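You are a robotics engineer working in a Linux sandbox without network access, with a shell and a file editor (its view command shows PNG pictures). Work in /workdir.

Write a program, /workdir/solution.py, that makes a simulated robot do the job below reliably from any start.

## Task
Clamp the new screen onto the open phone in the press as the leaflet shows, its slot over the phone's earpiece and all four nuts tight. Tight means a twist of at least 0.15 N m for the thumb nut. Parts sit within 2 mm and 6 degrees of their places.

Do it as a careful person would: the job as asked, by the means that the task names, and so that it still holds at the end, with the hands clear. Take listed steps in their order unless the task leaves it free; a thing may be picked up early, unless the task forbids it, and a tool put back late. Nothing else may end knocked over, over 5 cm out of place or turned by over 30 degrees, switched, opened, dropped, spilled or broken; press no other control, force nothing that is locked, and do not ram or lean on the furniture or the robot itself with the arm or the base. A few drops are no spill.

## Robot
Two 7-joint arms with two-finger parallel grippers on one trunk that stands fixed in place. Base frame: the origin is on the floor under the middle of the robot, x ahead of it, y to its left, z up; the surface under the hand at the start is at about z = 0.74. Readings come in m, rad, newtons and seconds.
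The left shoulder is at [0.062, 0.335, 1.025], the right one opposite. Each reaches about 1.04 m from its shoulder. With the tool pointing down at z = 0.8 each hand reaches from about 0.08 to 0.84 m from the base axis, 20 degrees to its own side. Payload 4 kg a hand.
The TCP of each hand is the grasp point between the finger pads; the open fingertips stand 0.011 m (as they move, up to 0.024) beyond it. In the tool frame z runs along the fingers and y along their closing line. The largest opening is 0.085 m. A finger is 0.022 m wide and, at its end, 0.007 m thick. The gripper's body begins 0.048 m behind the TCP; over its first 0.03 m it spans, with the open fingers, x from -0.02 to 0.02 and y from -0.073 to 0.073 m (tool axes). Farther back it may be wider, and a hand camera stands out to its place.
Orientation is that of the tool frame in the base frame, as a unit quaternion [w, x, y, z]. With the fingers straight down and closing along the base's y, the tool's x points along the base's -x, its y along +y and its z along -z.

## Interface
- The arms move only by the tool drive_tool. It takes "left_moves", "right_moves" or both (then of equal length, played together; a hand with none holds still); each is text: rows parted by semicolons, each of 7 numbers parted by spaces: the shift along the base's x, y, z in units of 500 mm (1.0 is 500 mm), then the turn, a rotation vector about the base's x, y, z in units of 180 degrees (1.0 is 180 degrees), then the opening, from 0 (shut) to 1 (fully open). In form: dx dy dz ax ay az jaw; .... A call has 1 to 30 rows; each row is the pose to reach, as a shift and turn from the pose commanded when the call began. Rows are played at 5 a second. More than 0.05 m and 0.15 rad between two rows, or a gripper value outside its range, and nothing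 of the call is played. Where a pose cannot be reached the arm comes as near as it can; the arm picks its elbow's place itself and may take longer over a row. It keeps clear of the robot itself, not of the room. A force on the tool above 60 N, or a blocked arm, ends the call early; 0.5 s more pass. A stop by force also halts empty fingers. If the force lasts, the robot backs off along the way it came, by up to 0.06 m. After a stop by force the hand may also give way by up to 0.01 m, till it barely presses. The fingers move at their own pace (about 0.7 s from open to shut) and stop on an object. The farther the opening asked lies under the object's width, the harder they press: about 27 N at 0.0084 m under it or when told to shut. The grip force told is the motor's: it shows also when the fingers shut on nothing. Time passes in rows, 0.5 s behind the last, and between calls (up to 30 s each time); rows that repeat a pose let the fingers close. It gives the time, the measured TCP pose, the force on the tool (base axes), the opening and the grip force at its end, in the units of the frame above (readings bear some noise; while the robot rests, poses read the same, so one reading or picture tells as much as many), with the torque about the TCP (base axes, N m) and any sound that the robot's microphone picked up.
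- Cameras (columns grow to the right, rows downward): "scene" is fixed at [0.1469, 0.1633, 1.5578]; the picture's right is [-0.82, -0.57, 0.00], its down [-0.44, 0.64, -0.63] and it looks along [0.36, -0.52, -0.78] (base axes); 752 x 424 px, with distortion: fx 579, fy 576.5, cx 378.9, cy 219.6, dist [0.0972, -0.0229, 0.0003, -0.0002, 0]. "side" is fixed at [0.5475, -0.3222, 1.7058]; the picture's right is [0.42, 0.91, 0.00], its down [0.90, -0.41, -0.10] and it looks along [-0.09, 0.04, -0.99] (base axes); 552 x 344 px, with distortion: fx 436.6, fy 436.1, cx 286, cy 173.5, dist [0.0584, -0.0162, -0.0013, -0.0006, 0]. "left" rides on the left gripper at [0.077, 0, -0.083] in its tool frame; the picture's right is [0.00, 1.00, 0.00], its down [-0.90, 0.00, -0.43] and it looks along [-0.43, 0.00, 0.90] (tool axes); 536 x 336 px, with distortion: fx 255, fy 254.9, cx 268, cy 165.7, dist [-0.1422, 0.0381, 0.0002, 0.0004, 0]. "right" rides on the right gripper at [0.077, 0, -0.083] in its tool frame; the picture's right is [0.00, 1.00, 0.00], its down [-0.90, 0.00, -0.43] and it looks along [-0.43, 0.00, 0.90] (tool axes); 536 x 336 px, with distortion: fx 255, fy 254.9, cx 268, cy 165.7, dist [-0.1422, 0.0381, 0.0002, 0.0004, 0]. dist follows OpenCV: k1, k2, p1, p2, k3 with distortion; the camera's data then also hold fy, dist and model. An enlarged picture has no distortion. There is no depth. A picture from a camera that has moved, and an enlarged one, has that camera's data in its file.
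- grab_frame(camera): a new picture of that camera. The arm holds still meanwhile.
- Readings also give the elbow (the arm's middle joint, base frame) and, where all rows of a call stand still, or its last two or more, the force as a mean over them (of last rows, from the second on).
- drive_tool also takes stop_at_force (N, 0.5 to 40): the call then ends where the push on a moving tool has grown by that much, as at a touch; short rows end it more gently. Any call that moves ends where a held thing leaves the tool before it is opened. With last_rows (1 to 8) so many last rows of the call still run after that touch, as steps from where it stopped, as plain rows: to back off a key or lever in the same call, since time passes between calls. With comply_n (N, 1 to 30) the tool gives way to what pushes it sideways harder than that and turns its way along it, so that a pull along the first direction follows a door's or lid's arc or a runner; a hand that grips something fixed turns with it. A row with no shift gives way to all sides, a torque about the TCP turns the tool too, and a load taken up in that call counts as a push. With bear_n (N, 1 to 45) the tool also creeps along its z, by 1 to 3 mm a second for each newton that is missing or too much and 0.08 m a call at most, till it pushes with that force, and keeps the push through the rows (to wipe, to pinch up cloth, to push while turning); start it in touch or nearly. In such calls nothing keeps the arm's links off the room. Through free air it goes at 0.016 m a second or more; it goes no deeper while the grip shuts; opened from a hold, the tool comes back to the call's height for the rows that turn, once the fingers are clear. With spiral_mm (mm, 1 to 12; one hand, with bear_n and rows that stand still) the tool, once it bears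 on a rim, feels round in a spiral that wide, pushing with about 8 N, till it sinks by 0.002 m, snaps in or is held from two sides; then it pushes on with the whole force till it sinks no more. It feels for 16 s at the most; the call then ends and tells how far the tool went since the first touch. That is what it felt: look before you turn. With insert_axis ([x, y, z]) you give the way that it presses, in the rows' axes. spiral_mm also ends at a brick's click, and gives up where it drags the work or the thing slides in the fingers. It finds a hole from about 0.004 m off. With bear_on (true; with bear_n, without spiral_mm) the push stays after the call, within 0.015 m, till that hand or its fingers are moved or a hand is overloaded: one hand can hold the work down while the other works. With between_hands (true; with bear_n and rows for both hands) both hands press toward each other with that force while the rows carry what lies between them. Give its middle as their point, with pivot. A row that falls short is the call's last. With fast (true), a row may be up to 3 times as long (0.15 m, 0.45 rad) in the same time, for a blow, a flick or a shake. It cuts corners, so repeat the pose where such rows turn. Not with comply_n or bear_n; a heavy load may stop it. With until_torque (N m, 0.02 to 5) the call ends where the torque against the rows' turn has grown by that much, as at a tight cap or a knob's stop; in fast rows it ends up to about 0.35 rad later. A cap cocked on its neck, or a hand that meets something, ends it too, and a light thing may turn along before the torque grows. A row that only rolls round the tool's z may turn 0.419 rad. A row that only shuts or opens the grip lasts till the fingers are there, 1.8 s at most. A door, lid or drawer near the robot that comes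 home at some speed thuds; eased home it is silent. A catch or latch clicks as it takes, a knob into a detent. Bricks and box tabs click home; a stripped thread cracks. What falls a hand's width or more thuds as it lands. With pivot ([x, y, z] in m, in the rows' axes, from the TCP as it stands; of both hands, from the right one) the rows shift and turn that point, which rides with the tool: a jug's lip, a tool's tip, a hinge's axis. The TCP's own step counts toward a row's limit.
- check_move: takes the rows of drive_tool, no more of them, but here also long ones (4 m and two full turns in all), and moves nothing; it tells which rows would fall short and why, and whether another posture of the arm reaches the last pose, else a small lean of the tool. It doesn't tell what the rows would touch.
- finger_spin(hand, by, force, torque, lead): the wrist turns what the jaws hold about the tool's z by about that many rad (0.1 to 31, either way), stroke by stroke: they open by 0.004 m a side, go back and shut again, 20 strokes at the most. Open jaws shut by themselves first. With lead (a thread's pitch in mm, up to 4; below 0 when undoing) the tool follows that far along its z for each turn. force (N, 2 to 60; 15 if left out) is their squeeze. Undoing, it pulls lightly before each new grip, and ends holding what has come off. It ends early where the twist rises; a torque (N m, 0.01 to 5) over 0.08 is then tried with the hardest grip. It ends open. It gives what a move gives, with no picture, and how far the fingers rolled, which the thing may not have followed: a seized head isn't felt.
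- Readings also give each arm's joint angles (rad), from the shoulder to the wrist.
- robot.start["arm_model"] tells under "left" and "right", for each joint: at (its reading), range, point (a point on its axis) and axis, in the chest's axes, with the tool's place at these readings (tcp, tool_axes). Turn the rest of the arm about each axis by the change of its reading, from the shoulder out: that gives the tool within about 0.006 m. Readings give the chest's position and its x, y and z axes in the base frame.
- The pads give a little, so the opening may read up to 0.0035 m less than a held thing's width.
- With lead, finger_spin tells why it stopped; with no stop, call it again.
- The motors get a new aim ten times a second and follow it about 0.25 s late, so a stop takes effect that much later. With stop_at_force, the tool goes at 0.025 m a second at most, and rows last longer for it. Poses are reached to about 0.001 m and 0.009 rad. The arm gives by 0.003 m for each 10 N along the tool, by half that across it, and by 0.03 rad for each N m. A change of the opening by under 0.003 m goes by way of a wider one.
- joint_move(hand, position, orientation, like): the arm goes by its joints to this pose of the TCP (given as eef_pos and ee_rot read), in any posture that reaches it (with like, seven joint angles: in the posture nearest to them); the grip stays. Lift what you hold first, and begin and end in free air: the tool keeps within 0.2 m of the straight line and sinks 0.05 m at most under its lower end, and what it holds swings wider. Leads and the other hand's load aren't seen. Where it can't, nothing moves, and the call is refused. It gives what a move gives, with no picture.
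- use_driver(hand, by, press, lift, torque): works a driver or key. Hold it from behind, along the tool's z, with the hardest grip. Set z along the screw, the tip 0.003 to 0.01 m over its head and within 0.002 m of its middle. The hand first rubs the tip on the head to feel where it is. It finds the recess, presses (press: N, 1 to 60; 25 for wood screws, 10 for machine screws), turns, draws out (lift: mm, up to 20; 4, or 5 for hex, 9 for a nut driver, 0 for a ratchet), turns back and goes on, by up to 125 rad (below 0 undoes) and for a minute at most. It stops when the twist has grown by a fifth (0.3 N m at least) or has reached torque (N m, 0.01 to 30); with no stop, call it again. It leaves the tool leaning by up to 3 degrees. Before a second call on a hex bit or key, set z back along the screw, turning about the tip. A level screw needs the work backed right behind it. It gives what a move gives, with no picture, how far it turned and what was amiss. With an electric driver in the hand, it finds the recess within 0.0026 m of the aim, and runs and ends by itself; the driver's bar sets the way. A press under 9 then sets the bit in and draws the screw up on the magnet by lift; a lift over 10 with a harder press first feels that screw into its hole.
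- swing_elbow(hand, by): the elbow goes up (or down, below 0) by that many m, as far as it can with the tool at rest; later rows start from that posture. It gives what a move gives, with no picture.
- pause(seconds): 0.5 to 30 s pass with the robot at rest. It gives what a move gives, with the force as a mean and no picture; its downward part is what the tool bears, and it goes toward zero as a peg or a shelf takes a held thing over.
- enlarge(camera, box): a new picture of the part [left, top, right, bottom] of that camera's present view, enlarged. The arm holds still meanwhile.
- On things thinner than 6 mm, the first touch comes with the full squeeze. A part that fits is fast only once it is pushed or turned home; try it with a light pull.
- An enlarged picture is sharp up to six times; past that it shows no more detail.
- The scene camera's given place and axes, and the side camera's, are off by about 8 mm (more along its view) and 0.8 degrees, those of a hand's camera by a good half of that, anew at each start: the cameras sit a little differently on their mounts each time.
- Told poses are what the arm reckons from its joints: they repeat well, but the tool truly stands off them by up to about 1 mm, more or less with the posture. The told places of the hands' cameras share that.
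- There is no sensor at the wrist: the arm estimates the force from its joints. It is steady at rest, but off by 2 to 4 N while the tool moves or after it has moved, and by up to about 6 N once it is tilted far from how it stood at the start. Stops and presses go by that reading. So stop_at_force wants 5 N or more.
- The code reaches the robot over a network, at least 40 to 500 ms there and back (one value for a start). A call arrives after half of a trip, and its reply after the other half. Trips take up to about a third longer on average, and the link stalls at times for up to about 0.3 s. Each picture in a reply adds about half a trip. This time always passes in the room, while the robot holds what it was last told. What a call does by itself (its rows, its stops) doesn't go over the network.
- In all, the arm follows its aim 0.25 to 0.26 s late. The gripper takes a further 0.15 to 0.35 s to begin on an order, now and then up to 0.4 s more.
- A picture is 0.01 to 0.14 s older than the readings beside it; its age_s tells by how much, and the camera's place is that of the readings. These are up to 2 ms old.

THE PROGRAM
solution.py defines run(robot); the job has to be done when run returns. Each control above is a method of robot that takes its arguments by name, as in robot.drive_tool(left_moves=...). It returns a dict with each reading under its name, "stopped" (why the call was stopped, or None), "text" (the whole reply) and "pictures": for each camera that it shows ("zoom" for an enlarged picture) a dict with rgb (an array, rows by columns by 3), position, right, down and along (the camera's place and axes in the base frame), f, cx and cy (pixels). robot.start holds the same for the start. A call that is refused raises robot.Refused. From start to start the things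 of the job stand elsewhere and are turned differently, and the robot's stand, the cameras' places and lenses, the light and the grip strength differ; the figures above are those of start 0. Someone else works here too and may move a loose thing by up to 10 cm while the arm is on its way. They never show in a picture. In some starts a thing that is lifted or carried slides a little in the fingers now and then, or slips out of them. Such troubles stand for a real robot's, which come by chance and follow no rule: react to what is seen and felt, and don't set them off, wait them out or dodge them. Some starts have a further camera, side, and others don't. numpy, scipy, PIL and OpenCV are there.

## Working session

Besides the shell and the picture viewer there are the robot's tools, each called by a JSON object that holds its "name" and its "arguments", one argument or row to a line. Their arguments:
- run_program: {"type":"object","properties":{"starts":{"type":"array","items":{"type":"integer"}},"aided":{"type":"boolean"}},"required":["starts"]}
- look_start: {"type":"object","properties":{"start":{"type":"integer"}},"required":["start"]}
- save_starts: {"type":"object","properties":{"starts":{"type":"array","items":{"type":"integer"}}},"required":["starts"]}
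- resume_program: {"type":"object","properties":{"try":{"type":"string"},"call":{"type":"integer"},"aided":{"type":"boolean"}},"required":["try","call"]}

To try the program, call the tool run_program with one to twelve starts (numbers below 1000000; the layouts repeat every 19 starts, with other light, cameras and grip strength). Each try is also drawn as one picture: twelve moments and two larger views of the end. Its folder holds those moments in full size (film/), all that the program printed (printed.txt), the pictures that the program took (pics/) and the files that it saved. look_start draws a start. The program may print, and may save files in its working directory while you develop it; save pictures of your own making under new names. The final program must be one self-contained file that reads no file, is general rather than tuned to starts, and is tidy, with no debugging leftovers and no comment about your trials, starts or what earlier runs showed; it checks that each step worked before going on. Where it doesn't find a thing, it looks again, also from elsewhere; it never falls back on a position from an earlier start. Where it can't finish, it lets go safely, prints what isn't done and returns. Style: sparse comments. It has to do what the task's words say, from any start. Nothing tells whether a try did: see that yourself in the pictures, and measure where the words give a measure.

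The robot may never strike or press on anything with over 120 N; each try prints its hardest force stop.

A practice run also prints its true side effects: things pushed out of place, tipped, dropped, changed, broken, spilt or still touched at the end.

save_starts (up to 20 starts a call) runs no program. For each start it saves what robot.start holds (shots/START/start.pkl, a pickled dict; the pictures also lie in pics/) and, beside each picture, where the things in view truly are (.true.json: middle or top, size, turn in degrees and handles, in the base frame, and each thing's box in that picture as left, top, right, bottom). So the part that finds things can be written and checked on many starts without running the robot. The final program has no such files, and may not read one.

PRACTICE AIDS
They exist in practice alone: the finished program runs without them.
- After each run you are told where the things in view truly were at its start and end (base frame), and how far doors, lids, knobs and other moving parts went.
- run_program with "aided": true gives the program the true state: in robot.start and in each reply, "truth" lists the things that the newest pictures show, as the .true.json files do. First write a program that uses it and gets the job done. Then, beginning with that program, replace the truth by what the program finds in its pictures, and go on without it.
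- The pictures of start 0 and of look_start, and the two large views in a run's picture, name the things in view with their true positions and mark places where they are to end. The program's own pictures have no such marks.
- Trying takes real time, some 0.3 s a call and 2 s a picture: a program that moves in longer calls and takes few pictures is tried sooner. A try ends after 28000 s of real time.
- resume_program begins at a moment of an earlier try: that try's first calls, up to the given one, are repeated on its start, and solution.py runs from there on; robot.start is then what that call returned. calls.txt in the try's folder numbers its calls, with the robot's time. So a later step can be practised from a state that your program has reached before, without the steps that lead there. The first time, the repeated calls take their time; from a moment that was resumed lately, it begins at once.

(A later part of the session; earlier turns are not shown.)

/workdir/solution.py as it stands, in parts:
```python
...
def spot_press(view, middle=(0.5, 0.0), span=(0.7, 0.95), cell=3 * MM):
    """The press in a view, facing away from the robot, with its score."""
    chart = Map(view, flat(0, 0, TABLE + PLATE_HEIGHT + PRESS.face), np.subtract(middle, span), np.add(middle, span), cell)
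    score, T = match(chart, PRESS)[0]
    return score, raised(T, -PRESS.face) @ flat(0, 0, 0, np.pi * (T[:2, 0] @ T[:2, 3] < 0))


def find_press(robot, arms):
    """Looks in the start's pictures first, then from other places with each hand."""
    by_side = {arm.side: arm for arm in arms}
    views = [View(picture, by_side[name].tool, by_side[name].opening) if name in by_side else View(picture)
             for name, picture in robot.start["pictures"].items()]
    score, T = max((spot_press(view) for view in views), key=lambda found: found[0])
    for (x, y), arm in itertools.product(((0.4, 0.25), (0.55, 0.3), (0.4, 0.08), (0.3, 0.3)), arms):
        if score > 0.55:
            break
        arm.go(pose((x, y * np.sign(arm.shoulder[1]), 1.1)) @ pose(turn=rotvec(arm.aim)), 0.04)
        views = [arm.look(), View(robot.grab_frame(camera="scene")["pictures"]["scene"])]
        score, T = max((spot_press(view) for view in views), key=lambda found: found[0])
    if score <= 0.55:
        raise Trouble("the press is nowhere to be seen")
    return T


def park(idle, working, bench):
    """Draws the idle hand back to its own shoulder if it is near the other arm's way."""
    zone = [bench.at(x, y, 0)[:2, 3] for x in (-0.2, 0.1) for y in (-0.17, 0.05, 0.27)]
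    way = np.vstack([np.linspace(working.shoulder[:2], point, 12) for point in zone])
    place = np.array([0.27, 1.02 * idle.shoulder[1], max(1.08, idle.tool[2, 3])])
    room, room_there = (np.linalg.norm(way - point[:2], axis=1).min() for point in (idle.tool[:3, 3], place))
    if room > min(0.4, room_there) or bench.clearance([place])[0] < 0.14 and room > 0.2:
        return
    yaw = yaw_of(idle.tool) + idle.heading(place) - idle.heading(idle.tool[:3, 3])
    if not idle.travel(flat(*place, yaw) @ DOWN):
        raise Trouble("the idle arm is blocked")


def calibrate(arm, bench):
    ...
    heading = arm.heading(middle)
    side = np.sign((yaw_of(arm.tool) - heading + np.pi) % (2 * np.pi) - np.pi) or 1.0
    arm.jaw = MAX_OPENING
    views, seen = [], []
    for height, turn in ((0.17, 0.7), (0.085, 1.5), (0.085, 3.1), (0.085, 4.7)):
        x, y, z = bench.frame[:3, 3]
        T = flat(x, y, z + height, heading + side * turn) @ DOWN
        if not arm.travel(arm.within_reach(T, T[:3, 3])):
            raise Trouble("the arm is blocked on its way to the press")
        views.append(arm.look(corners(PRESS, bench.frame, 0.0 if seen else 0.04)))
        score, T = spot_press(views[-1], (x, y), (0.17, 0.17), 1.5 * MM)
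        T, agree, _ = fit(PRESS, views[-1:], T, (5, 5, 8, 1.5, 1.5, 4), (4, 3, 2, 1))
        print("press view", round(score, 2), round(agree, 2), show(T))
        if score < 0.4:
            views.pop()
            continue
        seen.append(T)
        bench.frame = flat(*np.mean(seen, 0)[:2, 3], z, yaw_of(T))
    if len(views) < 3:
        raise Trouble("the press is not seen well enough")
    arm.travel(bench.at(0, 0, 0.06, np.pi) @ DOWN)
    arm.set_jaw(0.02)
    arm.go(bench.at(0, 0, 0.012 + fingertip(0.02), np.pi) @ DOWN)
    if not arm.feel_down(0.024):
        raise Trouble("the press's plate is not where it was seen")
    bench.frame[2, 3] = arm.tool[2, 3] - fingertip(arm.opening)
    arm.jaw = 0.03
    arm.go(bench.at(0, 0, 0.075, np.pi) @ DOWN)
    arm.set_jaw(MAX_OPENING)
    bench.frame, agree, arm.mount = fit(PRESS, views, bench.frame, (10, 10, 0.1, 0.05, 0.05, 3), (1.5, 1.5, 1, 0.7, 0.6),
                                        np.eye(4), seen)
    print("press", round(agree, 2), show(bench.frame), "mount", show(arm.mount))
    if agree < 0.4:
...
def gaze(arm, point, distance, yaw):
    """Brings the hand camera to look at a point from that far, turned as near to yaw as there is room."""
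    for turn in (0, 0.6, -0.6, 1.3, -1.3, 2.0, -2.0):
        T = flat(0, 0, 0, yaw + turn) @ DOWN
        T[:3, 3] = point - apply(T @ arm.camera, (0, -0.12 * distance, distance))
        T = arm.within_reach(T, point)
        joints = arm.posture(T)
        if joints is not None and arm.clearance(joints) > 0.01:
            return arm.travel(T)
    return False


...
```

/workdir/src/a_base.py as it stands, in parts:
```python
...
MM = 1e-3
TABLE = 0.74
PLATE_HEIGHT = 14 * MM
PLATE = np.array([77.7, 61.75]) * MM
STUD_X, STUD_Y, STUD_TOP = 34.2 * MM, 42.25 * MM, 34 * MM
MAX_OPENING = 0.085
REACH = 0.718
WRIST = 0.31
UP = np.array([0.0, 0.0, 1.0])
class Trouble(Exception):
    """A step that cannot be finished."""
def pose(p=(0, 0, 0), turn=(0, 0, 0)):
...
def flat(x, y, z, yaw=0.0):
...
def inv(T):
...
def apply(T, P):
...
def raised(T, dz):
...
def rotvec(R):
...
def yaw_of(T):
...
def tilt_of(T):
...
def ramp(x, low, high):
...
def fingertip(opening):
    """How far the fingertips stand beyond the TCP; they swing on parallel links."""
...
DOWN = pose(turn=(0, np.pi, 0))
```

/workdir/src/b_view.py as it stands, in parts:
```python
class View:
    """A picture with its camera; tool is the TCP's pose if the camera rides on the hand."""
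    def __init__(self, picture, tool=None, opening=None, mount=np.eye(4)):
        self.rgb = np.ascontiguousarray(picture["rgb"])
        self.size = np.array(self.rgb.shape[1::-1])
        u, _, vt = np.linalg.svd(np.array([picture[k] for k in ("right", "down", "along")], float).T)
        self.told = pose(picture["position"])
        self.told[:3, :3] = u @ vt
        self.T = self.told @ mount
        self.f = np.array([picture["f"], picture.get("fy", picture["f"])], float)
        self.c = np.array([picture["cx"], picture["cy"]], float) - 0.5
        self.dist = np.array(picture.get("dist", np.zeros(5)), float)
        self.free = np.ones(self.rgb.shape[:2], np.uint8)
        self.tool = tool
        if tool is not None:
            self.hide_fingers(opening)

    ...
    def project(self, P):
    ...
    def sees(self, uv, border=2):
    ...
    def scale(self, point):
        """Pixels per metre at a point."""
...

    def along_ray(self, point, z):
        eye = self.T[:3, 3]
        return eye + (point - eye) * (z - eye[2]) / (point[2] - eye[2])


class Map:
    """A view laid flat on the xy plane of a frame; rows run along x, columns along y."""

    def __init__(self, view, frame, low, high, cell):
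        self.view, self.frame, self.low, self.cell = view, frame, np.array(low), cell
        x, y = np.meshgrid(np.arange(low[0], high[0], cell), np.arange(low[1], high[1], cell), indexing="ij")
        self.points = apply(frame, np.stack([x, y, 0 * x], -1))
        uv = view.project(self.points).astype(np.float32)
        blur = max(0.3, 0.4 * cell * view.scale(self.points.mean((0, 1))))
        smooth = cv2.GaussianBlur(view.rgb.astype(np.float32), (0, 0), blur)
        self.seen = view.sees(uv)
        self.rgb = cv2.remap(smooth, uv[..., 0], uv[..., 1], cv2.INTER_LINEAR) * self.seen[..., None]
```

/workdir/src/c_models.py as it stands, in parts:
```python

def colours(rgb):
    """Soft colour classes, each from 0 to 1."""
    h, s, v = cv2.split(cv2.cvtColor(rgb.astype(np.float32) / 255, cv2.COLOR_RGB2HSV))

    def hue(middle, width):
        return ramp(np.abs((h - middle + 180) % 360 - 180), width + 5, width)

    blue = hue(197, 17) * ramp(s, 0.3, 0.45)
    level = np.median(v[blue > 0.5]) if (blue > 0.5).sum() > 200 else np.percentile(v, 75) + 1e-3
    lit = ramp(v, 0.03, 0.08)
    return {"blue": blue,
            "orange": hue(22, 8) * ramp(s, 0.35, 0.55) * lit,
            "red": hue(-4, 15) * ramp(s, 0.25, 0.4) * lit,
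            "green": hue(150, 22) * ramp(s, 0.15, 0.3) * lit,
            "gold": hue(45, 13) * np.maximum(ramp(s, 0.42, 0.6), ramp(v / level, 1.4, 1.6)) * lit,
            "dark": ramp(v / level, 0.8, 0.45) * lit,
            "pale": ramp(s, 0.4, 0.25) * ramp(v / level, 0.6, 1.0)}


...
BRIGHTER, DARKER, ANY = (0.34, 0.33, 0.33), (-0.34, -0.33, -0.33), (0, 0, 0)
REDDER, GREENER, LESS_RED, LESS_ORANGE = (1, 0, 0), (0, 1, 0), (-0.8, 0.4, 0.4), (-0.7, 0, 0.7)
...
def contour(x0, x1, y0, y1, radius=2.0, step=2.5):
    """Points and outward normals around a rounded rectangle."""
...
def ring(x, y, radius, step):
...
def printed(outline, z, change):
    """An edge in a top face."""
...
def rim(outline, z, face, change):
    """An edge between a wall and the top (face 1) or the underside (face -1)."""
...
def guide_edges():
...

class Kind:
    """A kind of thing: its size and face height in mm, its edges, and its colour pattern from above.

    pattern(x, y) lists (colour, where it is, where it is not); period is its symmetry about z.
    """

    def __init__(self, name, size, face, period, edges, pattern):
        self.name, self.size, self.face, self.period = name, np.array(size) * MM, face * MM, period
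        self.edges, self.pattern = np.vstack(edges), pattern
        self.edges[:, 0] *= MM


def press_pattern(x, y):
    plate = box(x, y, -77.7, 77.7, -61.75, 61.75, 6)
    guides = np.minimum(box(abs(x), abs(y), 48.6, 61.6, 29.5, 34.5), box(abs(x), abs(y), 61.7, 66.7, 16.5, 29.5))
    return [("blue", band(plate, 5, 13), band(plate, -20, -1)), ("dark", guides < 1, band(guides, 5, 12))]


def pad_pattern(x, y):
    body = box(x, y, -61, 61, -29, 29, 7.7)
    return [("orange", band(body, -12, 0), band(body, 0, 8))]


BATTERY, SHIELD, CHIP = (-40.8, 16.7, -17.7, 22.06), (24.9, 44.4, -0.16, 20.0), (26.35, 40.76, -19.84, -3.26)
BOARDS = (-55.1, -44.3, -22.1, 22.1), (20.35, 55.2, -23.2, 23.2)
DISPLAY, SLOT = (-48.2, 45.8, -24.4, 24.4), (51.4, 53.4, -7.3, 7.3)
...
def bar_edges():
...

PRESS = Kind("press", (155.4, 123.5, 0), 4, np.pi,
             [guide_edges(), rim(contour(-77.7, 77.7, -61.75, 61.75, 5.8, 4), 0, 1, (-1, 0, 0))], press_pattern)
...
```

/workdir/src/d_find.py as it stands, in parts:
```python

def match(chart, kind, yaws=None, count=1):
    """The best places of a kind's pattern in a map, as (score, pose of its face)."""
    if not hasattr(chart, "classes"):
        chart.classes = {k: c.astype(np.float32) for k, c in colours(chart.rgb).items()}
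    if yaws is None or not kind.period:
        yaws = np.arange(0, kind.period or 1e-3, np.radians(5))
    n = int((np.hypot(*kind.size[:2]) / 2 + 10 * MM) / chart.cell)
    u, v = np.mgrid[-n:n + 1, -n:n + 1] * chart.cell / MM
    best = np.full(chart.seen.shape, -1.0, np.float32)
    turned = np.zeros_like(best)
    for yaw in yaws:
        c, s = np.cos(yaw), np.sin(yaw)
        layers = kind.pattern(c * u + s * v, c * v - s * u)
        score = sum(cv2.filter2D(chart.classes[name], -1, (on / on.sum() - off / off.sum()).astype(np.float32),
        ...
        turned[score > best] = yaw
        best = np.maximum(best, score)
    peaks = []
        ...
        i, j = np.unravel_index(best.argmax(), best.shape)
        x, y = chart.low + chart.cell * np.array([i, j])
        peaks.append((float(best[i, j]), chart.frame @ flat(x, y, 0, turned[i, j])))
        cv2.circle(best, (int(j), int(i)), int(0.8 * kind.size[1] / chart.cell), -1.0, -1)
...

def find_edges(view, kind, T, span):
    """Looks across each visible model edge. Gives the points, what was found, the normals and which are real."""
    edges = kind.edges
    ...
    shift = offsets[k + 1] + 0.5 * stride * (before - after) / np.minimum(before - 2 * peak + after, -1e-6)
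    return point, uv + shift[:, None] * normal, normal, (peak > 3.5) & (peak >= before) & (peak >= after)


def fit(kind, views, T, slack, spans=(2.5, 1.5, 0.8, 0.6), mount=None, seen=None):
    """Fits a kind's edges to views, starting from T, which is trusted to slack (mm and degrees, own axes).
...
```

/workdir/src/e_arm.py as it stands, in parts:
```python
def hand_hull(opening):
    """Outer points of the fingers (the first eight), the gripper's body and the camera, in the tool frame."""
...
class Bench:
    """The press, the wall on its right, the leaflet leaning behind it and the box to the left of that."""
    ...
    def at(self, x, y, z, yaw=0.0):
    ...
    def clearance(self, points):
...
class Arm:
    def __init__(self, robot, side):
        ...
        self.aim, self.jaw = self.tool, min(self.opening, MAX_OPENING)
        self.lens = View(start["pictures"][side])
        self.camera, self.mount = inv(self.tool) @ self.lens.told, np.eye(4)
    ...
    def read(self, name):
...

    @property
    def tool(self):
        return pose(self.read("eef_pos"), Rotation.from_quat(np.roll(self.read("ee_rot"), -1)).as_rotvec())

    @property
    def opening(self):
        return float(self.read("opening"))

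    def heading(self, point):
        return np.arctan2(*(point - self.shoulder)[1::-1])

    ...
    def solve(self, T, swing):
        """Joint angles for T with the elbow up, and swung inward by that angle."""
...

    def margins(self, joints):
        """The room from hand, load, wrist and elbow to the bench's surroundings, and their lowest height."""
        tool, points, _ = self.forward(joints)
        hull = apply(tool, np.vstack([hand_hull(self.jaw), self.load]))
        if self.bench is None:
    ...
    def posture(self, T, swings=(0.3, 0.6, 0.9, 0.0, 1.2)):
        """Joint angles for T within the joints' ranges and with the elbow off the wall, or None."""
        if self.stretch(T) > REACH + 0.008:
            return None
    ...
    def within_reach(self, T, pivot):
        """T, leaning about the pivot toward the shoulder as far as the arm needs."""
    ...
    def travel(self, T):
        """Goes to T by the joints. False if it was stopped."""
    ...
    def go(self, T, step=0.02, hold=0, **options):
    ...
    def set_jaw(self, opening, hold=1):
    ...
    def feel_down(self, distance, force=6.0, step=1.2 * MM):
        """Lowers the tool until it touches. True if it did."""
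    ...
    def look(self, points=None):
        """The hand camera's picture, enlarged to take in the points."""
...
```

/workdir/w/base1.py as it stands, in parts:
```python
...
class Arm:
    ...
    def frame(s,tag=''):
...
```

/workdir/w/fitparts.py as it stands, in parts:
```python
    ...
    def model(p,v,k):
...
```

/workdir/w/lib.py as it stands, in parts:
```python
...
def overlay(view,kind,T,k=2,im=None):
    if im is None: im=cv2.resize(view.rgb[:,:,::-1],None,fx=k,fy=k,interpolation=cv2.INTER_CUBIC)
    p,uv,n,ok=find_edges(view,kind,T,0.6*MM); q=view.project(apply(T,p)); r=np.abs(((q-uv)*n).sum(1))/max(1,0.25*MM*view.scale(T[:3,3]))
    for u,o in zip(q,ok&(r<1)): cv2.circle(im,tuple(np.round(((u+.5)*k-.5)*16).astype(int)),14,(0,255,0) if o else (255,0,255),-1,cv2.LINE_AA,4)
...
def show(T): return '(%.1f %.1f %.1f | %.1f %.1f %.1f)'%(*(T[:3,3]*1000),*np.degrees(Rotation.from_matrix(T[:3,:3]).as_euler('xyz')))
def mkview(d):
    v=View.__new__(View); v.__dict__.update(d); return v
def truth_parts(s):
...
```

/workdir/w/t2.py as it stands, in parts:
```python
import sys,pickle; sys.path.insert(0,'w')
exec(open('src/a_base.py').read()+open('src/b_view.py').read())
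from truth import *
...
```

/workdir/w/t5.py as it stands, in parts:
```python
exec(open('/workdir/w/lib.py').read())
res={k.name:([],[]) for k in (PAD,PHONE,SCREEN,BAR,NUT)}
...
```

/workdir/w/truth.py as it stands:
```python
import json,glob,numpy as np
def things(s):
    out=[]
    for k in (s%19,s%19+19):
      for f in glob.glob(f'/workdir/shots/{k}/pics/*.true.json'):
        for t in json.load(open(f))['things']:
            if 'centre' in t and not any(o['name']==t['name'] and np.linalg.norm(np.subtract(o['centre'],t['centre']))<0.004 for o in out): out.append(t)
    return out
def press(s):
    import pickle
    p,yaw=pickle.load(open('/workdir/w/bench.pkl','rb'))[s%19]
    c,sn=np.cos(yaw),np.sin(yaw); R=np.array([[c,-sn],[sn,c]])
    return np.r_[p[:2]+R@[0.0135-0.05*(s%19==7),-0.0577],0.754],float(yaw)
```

```bash
cd /workdir; python3 - <<'E'
s=open('src/c_models.py').read()
a=s.index('def colours'); b=s.index('def box')
s=s[:a]+'''def colours(rgb, level=None):
    """Soft colour classes, each from 0 to 1, and the brightness of the blue mat that they are scaled by."""
    h, s, v = cv2.split(cv2.cvtColor(rgb.astype(np.float32) / 255, cv2.COLOR_RGB2HSV))

    def hue(middle, width):
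        return ramp(np.abs((h - middle + 180) % 360 - 180), width + 5, width)

    blue = hue(197, 17) * ramp(s, 0.3, 0.45)
    level = level or (np.median(v[blue > 0.5]) if (blue > 0.5).sum() > 200 else np.percentile(v, 75) + 1e-3)
    lit = ramp(v, 0.03, 0.08)
    return {"blue": blue,
            "orange": hue(22, 8) * ramp(s, 0.35, 0.55) * lit,
            "red": hue(-4, 15) * ramp(s, 0.25, 0.4) * lit,
            "green": hue(150, 22) * ramp(s, 0.15, 0.3) * lit,
            "gold": hue(45, 13) * np.maximum(ramp(s, 0.42, 0.6), ramp(v / level, 1.4, 1.6)) * lit,
            "dark": ramp(v / level, 0.8, 0.45) * lit,
            "pale": ramp(s, 0.4, 0.25) * ramp(v / level, 0.6, 1.0)}, level


'''+s[b:]
a=s.index('class Kind'); b=s.index('def press_pattern')
s=s[:a]+'''class Kind:
    """A kind of thing, given in mm.

    face is the height of its colour pattern; pattern(x, y) lists (colour, where it is, where it is not).
    period is its symmetry about z, and tops are (outline, height) of what a finger could land on.
    A loose part also has its count, the height it usually lies at, the width it is gripped at, and
    the fingertips' possible heights over its underside and shifts from its middle, best first.
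    """

    def __init__(self, name, size, face, period, edges, pattern, tops, count=0, rest=0, width=0, grips=(), shifts=()):
        self.name, self.period, self.pattern, self.count = name, period, pattern, count
        self.size, self.face, self.rest, self.width, self.grips, self.shifts = (
            np.array(value) * MM for value in (size, face, rest, width, grips, shifts))
        self.tops = np.vstack([printed(outline, z, ANY)[:, 0] for outline, z in tops]) * MM
        self.edges = np.vstack(edges)
        self.edges[:, 0] *= MM

    def corners(self, T, margin=0.0):
        x, y, z = self.size / (2, 2, 1) + (margin, margin, 0)
        return apply(T, list(itertools.product((-x, x), (-y, y), (0, z))))


'''+s[b:]
a=s.index('PRESS = Kind')
s=s[:a]+'''def press_tops():
    tops = [(contour(-77.7, 77.7, -61.75, 61.75, 5.8, 1), 0)]
    for sx, sy in itertools.product((-1, 1), (-1, 1)):
        tops.append((ring(sx * STUD_X / MM, sy * STUD_Y / MM, 3, 1), STUD_TOP / MM))
        for x0, x1, y0, y1 in ((48.6, 61.6, 29.5, 34.5), (61.7, 66.7, 16.5, 29.5)):
            tops.append((contour(*sorted((sx * x0, sx * x1)), *sorted((sy * y0, sy * y1)), 0.1, 1), 8.55))
    return tops


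CASE = contour(-61, 61, -29, 29, 7.7)
PRESS = Kind("press", (155.4, 123.5, 0), 4, np.pi,
             [guide_edges(), rim(contour(-77.7, 77.7, -61.75, 61.75, 5.8, 4), 0, 1, (-1, 0, 0))], press_pattern,
             press_tops())
PAD = Kind("pad", (122, 58, 4), 4, np.pi, [rim(CASE, 4, 1, LESS_ORANGE), rim(CASE, 0, -1, LESS_ORANGE)], pad_pattern,
           [(CASE, 4)], count=1, rest=-1, width=58, grips=(-1, 0.5), shifts=(0, 5, -5, 10, -10))
PHONE = Kind("phone", (122, 58, 8.7), 7.2, 2 * np.pi,
             [printed(contour(*b), 7.2, change) for b, change in
              ((BATTERY, BRIGHTER), (SHIELD, DARKER), (CHIP, GREENER), (BOARDS[0], REDDER), (BOARDS[1], REDDER))],
             phone_pattern, [(CASE, 8.7)],
             count=1, rest=-12, width=58, grips=(1.5, 3, 4.5), shifts=(0, 5, -5, 10, -10, 14, -14))
SCREEN = Kind("screen", (119.3, 55, 2.3), 2.3, 2 * np.pi,
              [printed(outline, 2.3, BRIGHTER) for outline in
               (contour(*DISPLAY, 1.0), contour(*SLOT, 1.0, 0.6), ring(52.4, -14.5, 2.1, 0.7))],
              screen_pattern, [(contour(-59.65, 59.65, -27.5, 27.5, 6), 2.3)],
              count=1, rest=-1, width=55, grips=(-1.5, 0.3), shifts=(0, 5, -5))
BAR = Kind("bar", (105.6, 21.2, 12), 12, np.pi, bar_edges(), bar_pattern,
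           [(outline, 12) for outline in (contour(-42, 42, -9, 9), ring(-42.2, 0, 10.6, 1), ring(42.2, 0, 10.6, 1))],
           count=2, rest=-12, width=18, grips=(2, 4.5, 7), shifts=(0, 6, -6, 12, -12, 18, -18))
NUT = Kind("nut", (24.6, 24.6, 13), 13, 0,
           [printed(ring(0, 0, 12.2, 0.75), 13, ANY), printed(ring(0, 0, 3.3, 0.5), 13, REDDER)], nut_pattern,
           [(ring(0, 0, 12.3, 1), 13)], count=4, rest=-12, width=24.4, grips=(2.5, 5, 7.5), shifts=(0, 2, -2, 4, -4))
PARTS = PAD, PHONE, SCREEN, BAR, NUT
'''
open('src/c_models.py','w').write(s)

s=open('src/b_view.py').read()
s=s.replace('''        self.free = np.ones''','''        self.level = colours(self.rgb[::2, ::2])[1]
        self.free = np.ones''')
a=s.index('class Map')
s=s[:a]+'''class Map:
    """A view's colour classes laid flat on the xy plane of a frame; rows run along x, columns along y."""

    def __init__(self, view, frame, low, high, cell):
        self.frame, self.cell = frame, cell
        self.x, self.y = np.meshgrid(np.arange(low[0], high[0], cell), np.arange(low[1], high[1], cell), indexing="ij")
        points = apply(frame, np.stack([self.x, self.y, 0 * self.x], -1))
        uv = view.project(points).astype(np.float32)
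        blur = max(0.3, 0.4 * cell * view.scale(points.mean((0, 1))))
        smooth = cv2.GaussianBlur(view.rgb.astype(np.float32), (0, 0), blur)
        self.seen = view.sees(uv)
        rgb = cv2.remap(smooth, uv[..., 0], uv[..., 1], cv2.INTER_LINEAR) * self.seen[..., None]
        self.classes = {name: c.astype(np.float32) for name, c in colours(rgb, view.level)[0].items()}
'''
a=s.index('    def along_ray'); b=s.index('class Map')
s=s[:a].rstrip()+'\n\n\n'+s[b:]
open('src/b_view.py','w').write(s)

s=open('src/d_find.py').read()
s=s.replace('''    if not hasattr(chart, "classes"):
        chart.classes = {k: c.astype(np.float32) for k, c in colours(chart.rgb).items()}
    if yaws is None or not kind.period:
        yaws = np.arange(0, kind.period or 1e-3, np.radians(5))
''','').replace('def match(chart, kind, yaws=None, count=1)','def match(chart, kind, count=1)')
s=s.replace('    for yaw in yaws:','    for yaw in np.arange(0, kind.period or 1e-3, np.radians(5)):')
s=s.replace('''        x, y = chart.low + chart.cell * np.array([i, j])
        peaks.append((float(best[i, j]), chart.frame @ flat(x, y, 0, turned[i, j])))''','''        peaks.append((float(best[i, j]), chart.frame @ flat(chart.x[i, j], chart.y[i, j], -kind.face, turned[i, j])))''')
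s=s.replace('as (score, pose of its face)','as (score, pose)')
s=s.replace('''def find_edges(view, kind, T, span):
    """Looks across each visible model edge. Gives the points, what was found, the normals and which are real."""''','''def likeness(view, kind, T):
    """How well the colours at T fit the kind's pattern, marked down where too little of it shows."""
    half = kind.size[:2] / 2 + 8 * MM
    chart = Map(view, T @ pose((0, 0, kind.face)), -half, half, MM)
    scores = []
    for name, on, off in kind.pattern(chart.x / MM, chart.y / MM):
        inside, outside = (chart.classes[name][zone & chart.seen].sum() / max((zone & chart.seen).sum(), 1)
                           for zone in (on, off))
        scores.append((inside - outside) * ramp(chart.seen[on].mean(), 0.45, 0.75))
    return np.mean(scores)


def find_edges(view, kind, T, span):
    """Looks across each visible model edge. Gives the edges, what was found, the normals and which are real."""''')
s=s.replace("    return point, uv + shift[:, None] * normal, normal, (peak > 3.5) & (peak >= before) & (peak >= after)","    return edges, uv + shift[:, None] * normal, normal, (peak > 3.5) & (peak >= before) & (peak >= after)")
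a=s.index('def fit(')
s=s[:a]+'''def fit(kind, views, T, slack, spans=(4, 2.5, 1.5, 0.8, 0.6), seen=None):
    """Fits a kind's edges to views, starting from T, which is trusted to slack (mm and degrees, own axes).

    Gives the pose and the share of edges that agree with it, lengthwise or crosswise, whichever is less.
    Where seen tells the pose that each view's camera alone sees, the camera's seat on the hand is
    fitted too, and given as a third result.
    """
    sigma = np.r_[np.array(slack[:3]) * MM, np.radians(slack[3:]), ([8 * MM] * 3 + [0.015] * 3) * bool(seen)]

    def state(x):
        for view in views if seen else ():
            view.T = view.told @ pose(x[6:9], x[9:])
        return T @ pose(x[:3], x[3:6])

    def residuals(x):
        now = state(x)
        return np.concatenate([((view.project(apply(now, edges[ok, 0])) - uv[ok]) * normal[ok]).sum(1) / pixel
                               for view, pixel, (edges, uv, normal, ok) in zip(views, pixels, found)])

    x = np.zeros(len(sigma))
    pixels = [max(1.0, 0.25 * MM * view.scale(T[:3, 3])) for view in views]
    for turn, span in enumerate(spans):
        now = state(x)
        found = [find_edges(view, kind, view.T @ seen[i] if seen and not turn else now, span * MM)
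                 for i, view in enumerate(views)]
        edges, real = (np.concatenate([f[i] for f in found]) for i in (0, 3))
        if real.sum() < 15:
            return (T, 0.0) + (np.eye(4),) * bool(seen)
        for _ in range(3):
            r = residuals(x)
            J = np.stack([(residuals(x + d) - r) / 1e-6 for d in 1e-6 * np.eye(len(x))], 1) * sigma
            weight = 1 / (1 + (r / max(0.3, 3 * np.median(np.abs(r)))) ** 2)
            x -= sigma * np.linalg.solve(J.T @ (J * weight[:, None]) + np.eye(len(x)), J.T @ (weight * r) + x / sigma)
    real[real] = np.abs(residuals(x)) < 1.0
    lengthwise = np.abs(edges[:, 1, 0]) > 0.7
    agree = min(real[group].sum() / max(group.sum(), 12) for group in (lengthwise, ~lengthwise))
    return (state(x), agree) + ((pose(x[6:9], x[9:]),) if seen else ())


def recognise(view, kind, T):
    """How surely a part lies near T, and its pose."""
    guesses = [T, T @ flat(0, 0, 0, np.pi)] if kind is SCREEN else [T]
    T, agree = max((fit(kind, [view], guess, (4, 4, 4, 1.5, 1.5, 4)) for guess in guesses), key=lambda found: found[1])
    return agree and agree * likeness(view, kind, T), T
'''
open('src/d_find.py','w').write(s)

s=open('src/e_arm.py').read()
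s=s.replace("if self.stretch(T) > REACH + 0.008:","if self.stretch(T) > FULL_REACH:")
open('src/e_arm.py','w').write(s)
s=open('src/a_base.py').read()
s=s.replace("REACH = 0.718\n","REACH, FULL_REACH = 0.718, 0.732\n").replace("PLATE = np.array([77.7, 61.75]) * MM\n","")
open('src/a_base.py','w').write(s)
s=open('w/lib.py').read()
s=s.replace("p,uv,n,ok=find_edges(view,kind,T,0.6*MM); q","p,uv,n,ok=find_edges(view,kind,T,0.6*MM); p=p[:,0]; q")
s=s.replace("v.__dict__.update(d); return v","v.__dict__.update(d); v.level=colours(v.rgb[::2,::2])[1]; return v")
open('w/lib.py','w').write(s)
E
cat > src/f_setup.py <<'E'


def spot_press(view, middle=(0.5, 0.0), span=(0.7, 0.95), cell=3 * MM, heights=(0,)):
    """The press in a view, facing away from the robot, with its score."""
    charts = (Map(view, flat(0, 0, TABLE + PLATE_HEIGHT + PRESS.face + height), np.subtract(middle, span),
                  np.add(middle, span), cell) for height in heights)
    score, T = max((match(chart, PRESS)[0] for chart in charts), key=lambda found: found[0])
    return score, T @ flat(0, 0, 0, np.pi * (T[:2, 0] @ T[:2, 3] < 0))


def find_press(robot, arms):
    """Looks in the start's pictures first, then from other places with each hand."""
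    by_side = {arm.side: arm for arm in arms}
    views = [View(picture, by_side[name].tool, by_side[name].opening) if name in by_side else View(picture)
             for name, picture in robot.start["pictures"].items()]
    score, T = max((spot_press(view) for view in views), key=lambda found: found[0])
    for (x, y), arm in itertools.product(((0.4, 0.25), (0.55, 0.3), (0.4, 0.08), (0.3, 0.3)), arms):
        if score > 0.5:
            break
        arm.go(pose((x, y * np.sign(arm.shoulder[1]), 1.1)) @ pose(turn=rotvec(arm.aim)), 0.04)
        views = [arm.look(), View(robot.grab_frame(camera="scene")["pictures"]["scene"])]
        score, T = max((spot_press(view) for view in views), key=lambda found: found[0])
    if score <= 0.5:
        raise Trouble("the press is nowhere to be seen")
    return T


def park(idle, working, bench):
    """Draws the idle hand back to its own shoulder if it is near the other arm's way."""
    zone = [bench.at(x, y, 0)[:2, 3] for x in (-0.2, 0.1) for y in (-0.17, 0.05, 0.27)]
    way = np.vstack([np.linspace(working.shoulder[:2], point, 12) for point in zone])
    place = np.array([0.27, 1.02 * idle.shoulder[1], max(1.08, idle.tool[2, 3])])
    room, room_there = (np.linalg.norm(way - point[:2], axis=1).min() for point in (idle.tool[:3, 3], place))
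    if room > min(0.4, room_there) or bench.clearance([place])[0] < 0.14 and room > 0.2:
        return
    yaw = yaw_of(idle.tool) + idle.heading(place) - idle.heading(idle.tool[:3, 3])
    if not idle.travel(flat(*place, yaw) @ DOWN):
        raise Trouble("the idle arm is blocked")


def calibrate(arm, bench):
    """Finds the press and the camera's true seat together, from views all around and a touch."""
    heading = arm.heading(bench.frame[:3, 3])
    side = np.sign((yaw_of(arm.tool) - heading + np.pi) % (2 * np.pi) - np.pi) or 1.0
    views, seen = [], []
    for height, turn, aside in ((0.17, 0.7, 0), (0.09, 1.6, 0.05), (0.09, 2.9, -0.06), (0.09, 3.4, 0.06),
                                (0.09, 4.7, -0.05)):
        x, y, z = bench.frame[:3, 3]
        T = flat(x, y, z + height, heading + side * turn) @ DOWN @ pose((0, aside, 0))
        if not arm.travel(arm.within_reach(T, T[:3, 3])):
            raise Trouble("the arm is blocked on its way to the press")
        view = arm.look(PRESS.corners(bench.frame, 0.005 if seen else 0.04))
        score, T = spot_press(view, (x, y), (0.17, 0.17), 1.5 * MM, (0,) if seen else (0, -0.011, 0.011))
        T, agree = fit(PRESS, [view], T, (5, 5, 8, 1.5, 1.5, 4), (4, 3, 2, 1))
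        log("press view", score, agree, T)
        if score > 0.4 and agree > 0.3:
            views.append(view)
            seen.append(inv(view.T) @ T)
            bench.frame, agree, arm.mount = fit(PRESS, views, flat(*T[:2, 3], z, yaw_of(T)), (15, 15, 0.1, 0.05, 0.05, 4),
                                                (1.5, 1.5, 1), seen)
    if len(views) < 3:
        raise Trouble("the press is not seen well enough")
    arm.travel(bench.at(0, 0, 0.06, np.pi) @ DOWN)
    arm.set_jaw(0.02)
    arm.go(bench.at(0, 0, 0.012 + fingertip(0.02), np.pi) @ DOWN)
    if not arm.feel_down(0.024):
        raise Trouble("the press's plate is not where it was seen")
    bench.frame[2, 3] = arm.tips
    arm.go(bench.at(0, 0, 0.075, np.pi) @ DOWN)
    bench.frame, agree, arm.mount = fit(PRESS, views, bench.frame, (15, 15, 0.1, 0.05, 0.05, 4), (1.5, 1.5, 1, 0.7, 0.6),
                                        seen)
    log("press", agree, bench.frame, "mount", arm.mount)
    if agree < 0.4:
        raise Trouble("the press is not seen well enough")


def gaze(arm, point, distance, yaw):
    """Brings the hand camera to look at a point from that far, turned as near to yaw as there is room."""
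    for turn in (0, 0.6, -0.6, 1.3, -1.3, 2.0, -2.0):
        T = flat(0, 0, 0, yaw + turn) @ DOWN
        T[:3, 3] = point - apply(T @ arm.camera, (0, -0.12 * distance, distance))
        T = arm.within_reach(T, point)
        joints = arm.posture(T)
        if joints is not None and arm.margins(joints)[0] > 0.01:
            return arm.travel(T)
    return False
E
python3 - <<'E'
s=open('/workdir/src/e_arm.py').read()
s=s.replace('''    def heading(self, point):''','''    @property
    def tips(self):
        """The height of the fingertips' lowest corner."""
        return apply(self.tool, hand_hull(self.opening)[:4])[:, 2].min()

    @property
    def grips(self):
        return self.read("grasp_force") > 5

    def heading(self, point):''')
s=s.replace('''    def margins(self, joints):''','''    def margins(self, joints, opening=None):''').replace("np.vstack([hand_hull(self.jaw), self.load])","np.vstack([hand_hull(opening or self.jaw), self.load])")
open('/workdir/src/e_arm.py','w').write(s)
E
cat > src/g_grasp.py <<'E'


HOVER = 0.065
LEANS = sorted(itertools.product((0, 3, -3, 6, -6, 10, -10, 15, -15, 20, -20, 25, -25, 30, -30, 35, -35),
                                 (0, 2, -2, 5, -5, 10, -10)), key=lambda lean: abs(lean[0]) + 3 * abs(lean[1]))


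def grip_pose(kind, yaw, pitch, roll, height, shift):
    """The tool in the part's frame, with the fingertips' lowest corner that high over its underside."""
    pitch, roll = np.radians((pitch, roll))
    G = pose(turn=(0, pitch, 0)) @ pose(turn=(roll, 0, 0)) @ DOWN
    tips = apply(G, hand_hull(kind.width)[:4])
    corner = max(0, 0.011 - (kind.size[2] - height) / (3 * abs(np.tan(pitch)) + 1e-9)) * np.sin(pitch + 1e-9) / abs(np.tan(pitch + 1e-9))
    G[:3, 3] = shift - tips[:, 0].mean() - corner, -tips[:, 1].mean(), height - tips[:, 2].min()
    return flat(0, 0, 0, yaw) @ G


def finger_room(points, tool, width, margin):
    """How far each finger can stand off a part of that width before it meets one of the points."""
    x, y, z = apply(inv(tool), points).T
    height = fingertip(width) - z
    near = (height > 0) & (np.abs(x) < np.interp(height, (0.022, 0.028), (0.011, 0.019)) + margin)
    thickness = np.interp(height, (0.003, 0.01, 0.022, 0.03, 0.06), (0.0075, 0.0125, 0.014, 0.028, 0.031))
    room = np.abs(y) - thickness - width / 2
    return np.array([room[near & (side * y > width / 2 - 0.003)].min(initial=0.02) for side in (-1, 1)])


def strain(arm, T):
    """What it costs to hold the tool at T: a stretched arm, a wrist far from its middle."""
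    roll = (yaw_of(T) - arm.heading(T[:3, 3])) % (2 * np.pi) - np.pi
    stretch = arm.stretch(T)
    return np.inf if stretch > FULL_REACH else 200 * max(0, stretch - REACH + 0.008) + 0.15 * roll ** 2


def turns(kind, place):
    """The poses that count as the same place."""
    return [place @ flat(0, 0, 0, yaw) for yaw in np.arange(0, 6.28, kind.period or np.pi / 6)]


def feasible(arm, T, opening):
    """Whether the hand has room at T, with its body above the studs' height."""
    joints = arm.posture(T)
    body = apply(T, hand_hull(opening)[8:])[:, 2].min() - arm.bench.frame[2, 3]
    return joints is not None and body > STUD_TOP + 0.002 and arm.margins(joints, opening)[0] > -0.002


def best_turn(arm, kind, hold, place):
    """The place, turned so that the hand can best bring a part there that it holds at hold; or None."""
    options = sorted(turns(kind, place), key=lambda P: strain(arm, raised(P @ inv(hold), 0.03)))
    return next((P for P in options if feasible(arm, P @ inv(hold), kind.width + 0.006)
                 and arm.posture(raised(P @ inv(hold), CARRY - arm.bench.height(P))) is not None), None)


def plan_grasp(arm, kind, T, obstacles, place):
    """The cheapest grasp of a part at T that also serves at its place: (cost, tool in its frame, opening) or None."""
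    obstacles = obstacles[np.linalg.norm(obstacles[:, :2] - T[:2, 3], axis=1) < 0.1]
    options = []
    for yaw in np.arange(0, 6.28, np.pi if kind.period else np.pi / 12):
        leans = []
        for pitch, roll in LEANS:
            if (kind.width + 0.015) * abs(np.sin(np.radians(roll))) < 0.65 * (kind.size[2] - kind.grips[0]):
                G = grip_pose(kind, yaw, pitch, roll, kind.grips[0], 0)
                cramped = 0.006 - arm.bench.clearance(apply(T @ G, hand_hull(kind.width + 0.008))).min()
                cost = (0.1 * abs(pitch) + 0.3 * abs(roll) + 200 * max(0, cramped) + strain(arm, raised(T @ G, HOVER))
                        + min(strain(arm, raised(P @ G, 0.03)) for P in turns(kind, place)[::1 + 2 * (not kind.period)])
                        + 0.2 * np.linalg.norm(rotvec(T @ G @ inv(arm.aim))))
                leans.append((cost, pitch, roll))
            if len(leans) > 4 and min(leans)[0] < 0.1 * abs(pitch) + 0.3 * abs(roll):
                break
        for (cost, pitch, roll), height, shift in itertools.product(sorted(leans)[:3], kind.grips, kind.shifts):
            G = grip_pose(kind, yaw, pitch, roll, height, shift)
            room, wide = (finger_room(obstacles, T @ G, kind.width, margin) for margin in (0.8 * MM, 3 * MM))
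            if room.min() > 1.2 * MM and cost < np.inf:
                gaps = np.minimum(room / 2, 4 * MM)
                gaps = np.minimum(gaps, gaps.min() + 3 * MM)
                cost += (500 * np.maximum(0, 7 * MM - room).sum() + 150 * np.clip(7 * MM - wide, 0, 7 * MM).sum()
                         + 500 * (height - kind.grips[0]) + 2 * abs(shift) / kind.shifts.max())
                options.append((cost, G @ pose((0, (gaps[1] - gaps[0]) / 2, 0)), kind.width + gaps.sum()))
    for cost, G, opening in sorted(options, key=lambda option: option[0])[:60]:
        if (feasible(arm, T @ G, opening) and arm.posture(raised(T @ G, HOVER)) is not None
                and best_turn(arm, kind, inv(G), place) is not None):
            return cost, G, opening
    return None
E
sed -i 's/^HOVER = 0.065/HOVER, CARRY = 0.065, 0.043/' src/g_grasp.py
cat >> w/lib.py <<'E'
def log(*a): print(*[show(x) if isinstance(x,np.ndarray) and x.shape==(4,4) else round(float(x),4) if isinstance(x,(float,np.floating)) else x for x in a])
class R: pass
def setup(s):
    r=R(); r.start=pickle.load(open(f'/workdir/shots/{s}/start.pkl','rb'))
    p,yaw=press(s); bench=Bench(flat(*p,yaw))
    arm, idle = sorted([Arm(r,h) for h in ('left','right')], key=lambda a: np.linalg.norm(a.shoulder - bench.at(0, 0.02, 0)[:3, 3])); arm.bench=bench
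    return arm,bench
E
cat > w/t6.py <<'E'
exec(open('/workdir/w/lib.py').read())
for s in range(19):
    arm,bench=setup(s); loose=truth_parts(s); arm.aim=bench.at(0,0,0.1,np.pi)@DOWN
    steps=[(PAD,bench.at(0,0,0)),(PHONE,bench.at(0,0,0.004)),(SCREEN,bench.at(0,0,0.011))]+[(BAR,bench.at(x*STUD_X,0,0.0133,np.pi/2)) for x in(1,-1)]+[(NUT,bench.at(x*STUD_X,y*STUD_Y,0.0315)) for x,y in((1,1),(-1,-1),(1,-1),(-1,1))]
    out=[];t0=time.time()
    for kind,place in steps:
        opts=[]
        for i,(k,T) in enumerate(loose):
            if k is kind:
                obs=np.vstack([apply(bench.frame,PRESS.tops)]+[apply(Q,kk.tops) for j,(kk,Q) in enumerate(loose) if j!=i])
                g=plan_grasp(arm,kind,T,obs,place); opts.append((g[0] if g else 99,i,g))
        c,i,g=min(opts,key=lambda o:o[0]); T=loose.pop(i)[1]
        if g is None: out.append(kind.name+' NONE'); continue
        G=g[1]; tilt=np.degrees(tilt_of(G)); h=apply(G,hand_hull(kind.width)[:4])[:,2].min()*1000
        if c>2.5: out.append('%s c%.1f tilt%.0f h%.1f gap%.1f x%.0f yaw%.0f'%(kind.name,c,tilt,h,(g[2]-kind.width)*1000,G[0,3]*1000,np.degrees(yaw_of(inv(bench.frame)@T@G))))
    print(s,round(time.time()-t0,1),' | '.join(out))
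E
python3 w/t6.py
```

```text
0 4.0 
1 3.5 
2 8.2 nut NONE
3 3.6 
4 3.6 
5 5.0 
6 4.2 
7 3.1 
8 3.3 phone c6.2 tilt3 h4.5 gap4.7 x-1 yaw-175 | screen c4.5 tilt35 h-1.5 gap8.0 x-4 yaw177
9 3.3 
10 3.1 
11 3.1 bar c8.1 tilt3 h7.0 gap5.3 x19 yaw175
12 3.1 
13 3.2 
14 3.1 
15 3.0 
16 3.8 
17 3.0 
18 3.1 
```

```bash
cd /workdir; python3 - <<'E'
exec(open('/workdir/w/lib.py').read())
for s in (2,8,11):
    arm,bench=setup(s)
    print(s,[(k.name,show(inv(bench.frame)@T)) for k,T in truth_parts(s)])
arm,bench=setup(2)
for k,T in truth_parts(2):
    if k is NUT:
        for yaw in (0,1.5,3.1,4.7):
            P=flat(*T[:3,3],yaw)@grip_pose(NUT,0,0,0,0.0025,0); q=arm.posture(P); print(T[:2,3],yaw,arm.stretch(P),q,arm.solve(P,0.3))
print(arm.model['range'])
arm,bench=setup(8)
T=[T for k,T in truth_parts(8) if k is SCREEN][0]
for p in (15,20,25,30,35):
    G=grip_pose(SCREEN,np.pi,-p,0,-0.0015,0); G2=grip_pose(SCREEN,np.pi,p,0,-0.0015,0); print(p,arm.stretch(T@G),arm.stretch(raised(T@G,HOVER)),arm.stretch(T@G2),arm.stretch(raised(T@G2,HOVER)),show(G2),apply(G2,hand_hull(0.055)[:4])*1000)
E
```

```text
2 [('pad', '(-129.5 -152.3 -1.0 | 0.0 0.0 1.0)'), ('phone', '(-82.5 161.7 -12.3 | 0.0 0.0 179.0)'), ('screen', '(22.5 -155.3 -1.1 | 0.0 0.0 -3.0)'), ('bar', '(17.5 180.7 -12.0 | 0.0 0.0 -78.0)'), ('bar', '(76.5 187.7 -12.0 | 0.0 0.0 -85.0)'), ('nut', '(-189.5 63.7 -11.5 | 0.0 0.0 -113.0)'), ('nut', '(-155.5 239.7 -11.5 | 0.0 0.0 46.0)'), ('nut', '(-131.5 78.7 -11.5 | 0.0 0.0 36.0)'), ('nut', '(-146.5 -11.3 -11.5 | 0.0 0.0 36.0)')]
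8 [('pad', '(-141.7 -164.6 -1.0 | 0.0 0.0 2.0)'), ('phone', '(-3.8 103.3 -12.3 | 0.0 0.0 -175.0)'), ('screen', '(10.3 -165.4 -1.1 | 0.0 0.0 -2.0)'), ('bar', '(-30.0 218.6 -12.0 | 0.0 0.0 34.0)'), ('bar', '(-189.8 37.6 -12.0 | 0.0 0.0 -104.0)'), ('nut', '(-141.7 237.0 -11.5 | 0.0 0.0 -11.0)'), ('nut', '(-119.1 138.0 -11.5 | 0.0 0.0 80.0)'), ('nut', '(-56.1 -74.8 -11.5 | 0.0 0.0 150.0)'), ('nut', '(-179.9 142.2 -11.5 | 0.0 0.0 100.0)')]
11 [('pad', '(-135.5 -162.3 -1.0 | 0.0 0.0 2.0)'), ('phone', '(-108.5 124.7 -12.3 | 0.0 0.0 -151.0)'), ('screen', '(16.5 -162.3 -1.1 | 0.0 0.0 -2.0)'), ('bar', '(26.5 226.7 -12.0 | 0.0 0.0 -154.0)'), ('bar', '(31.5 80.7 -12.0 | 0.0 0.0 175.0)'), ('nut', '(85.5 149.7 -11.5 | 0.0 0.0 129.0)'), ('nut', '(-136.5 -14.3 -11.5 | 0.0 0.0 -89.0)'), ('nut', '(-191.5 -9.3 -11.5 | 0.0 0.0 39.0)'), ('nut', '(-111.5 -62.3 -11.5 | 0.0 0.0 100.0)')]
[ 0.28 -0.29] 0 0.23171518857682918 None [ 0.39  0.52  0.3   2.58 -1.16  0.16 -2.11]
[ 0.28 -0.29] 1.5 0.2317151885768292 None [ 0.39  0.52  0.3   2.58 -1.16  0.16 -0.62]
[ 0.28 -0.29] 3.1 0.2317151885768293 None [ 0.4   0.52  0.3   2.58 -1.16  0.16  0.98]
[ 0.28 -0.29] 4.7 0.23171518857682924 None [ 0.4   0.52  0.3   2.58 -1.16  0.16  2.59]
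[ 0.32 -0.12] 0 0.34131857818934425 [ 0.92  0.59  0.3   2.24 -0.48  0.37  2.92] [ 0.92  0.59  0.3   2.24 -0.48  0.37  2.92]
[ 0.32 -0.12] 1.5 0.34131857818934425 [ 0.92  0.59  0.3   2.24 -0.48  0.37 -1.86] [ 0.92  0.59  0.3   2.24 -0.48  0.37 -1.86]
[ 0.32 -0.12] 3.1 0.3413185781893443 [ 0.92  0.59  0.3   2.24 -0.47  0.37 -0.26] [ 0.92  0.59  0.3   2.24 -0.47  0.37 -0.26]
[ 0.32 -0.12] 4.7 0.3413185781893443 [ 0.92  0.59  0.3   2.24 -0.48  0.37  1.34] [ 0.92  0.59  0.3   2.24 -0.48  0.37  1.34]
[ 0.34 -0.28] 0 0.29023378035162534 [ 0.41  0.55  0.3   2.39 -0.62  0.27 -2.69] [ 0.41  0.55  0.3   2.39 -0.62  0.27 -2.69]
[ 0.34 -0.28] 1.5 0.2902337803516254 [ 0.41  0.55  0.3   2.39 -0.62  0.27 -1.19] [ 0.41  0.55  0.3   2.39 -0.62  0.27 -1.19]
[ 0.34 -0.28] 3.1 0.29023378035162545 [ 0.41  0.55  0.3   2.39 -0.62  0.27  0.41] [ 0.41  0.55  0.3   2.39 -0.62  0.27  0.41]
[ 0.34 -0.28] 4.7 0.2902337803516254 [ 0.41  0.55  0.3   2.39 -0.62  0.27  2.01] [ 0.41  0.55  0.3   2.39 -0.62  0.27  2.01]
[ 0.32 -0.37] 0 0.27108851849017046 None [ 0.09  0.54  0.3   2.45 -0.72  0.23 -2.26]
[ 0.32 -0.37] 1.5 0.2710885184901705 None [ 0.09  0.54  0.3   2.45 -0.72  0.23 -0.76]
[ 0.32 -0.37] 3.1 0.27108851849017057 None [ 0.09  0.54  0.3   2.45 -0.72  0.23  0.84]
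[ 0.32 -0.37] 4.7 0.2710885184901705 None [ 0.09  0.54  0.3   2.45 -0.72  0.23  2.44]
[[-3.05  3.05]
 [-2.2   2.2 ]
 [-3.05  3.05]
 [ 0.03  2.53]
 [-3.05  3.05]
 [-2.04  2.04]
 [-3.05  3.05]]
15 0.8543480114353237 0.860463805805401 0.7610430022652567 0.7679022644546235 (0.9 -0.0 20.7 | 180.0 -15.0 -0.0) [[ 16.68  35.5    4.19]
 [ 16.68 -35.5    4.19]
 [ -4.57  35.5   -1.5 ]
 [ -4.57 -35.5   -1.5 ]]
20 0.8713446628481122 0.8767681906729428 0.7471806502069585 0.7534984158879889 (0.2 -0.0 21.1 | 180.0 -20.0 -0.0) [[ 17.4   35.5    6.02]
 [ 17.4  -35.5    6.02]
 [ -3.27  35.5   -1.5 ]
 [ -3.27 -35.5   -1.5 ]]
25 0.8885863821546324 0.8931683229269556 0.734125886722096 0.7396652702979881 (-1.0 0.0 21.3 | 180.0 -25.0 -0.0) [[ 17.48  35.5    7.8 ]
 [ 17.48 -35.5    7.8 ]
 [ -2.46  35.5   -1.5 ]
 [ -2.46 -35.5   -1.5 ]]
30 0.9058039400731234 0.909410306348819 0.7221892085756335 0.7267073554220833 (-2.4 0.0 21.3 | 180.0 -30.0 -0.0) [[ 17.15  35.5    9.5 ]
 [ 17.15 -35.5    9.5 ]
 [ -1.9   35.5   -1.5 ]
 [ -1.9  -35.5   -1.5 ]]
35 0.9228175823232894 0.9253285029356705 0.7115931122136163 0.7148463509384576 (-4.0 0.0 21.2 | 180.0 -35.0 -0.0) [[ 16.54  35.5   11.12]
 [ 16.54 -35.5   11.12]
 [ -1.48  35.5   -1.5 ]
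 [ -1.48 -35.5   -1.5 ]]
```

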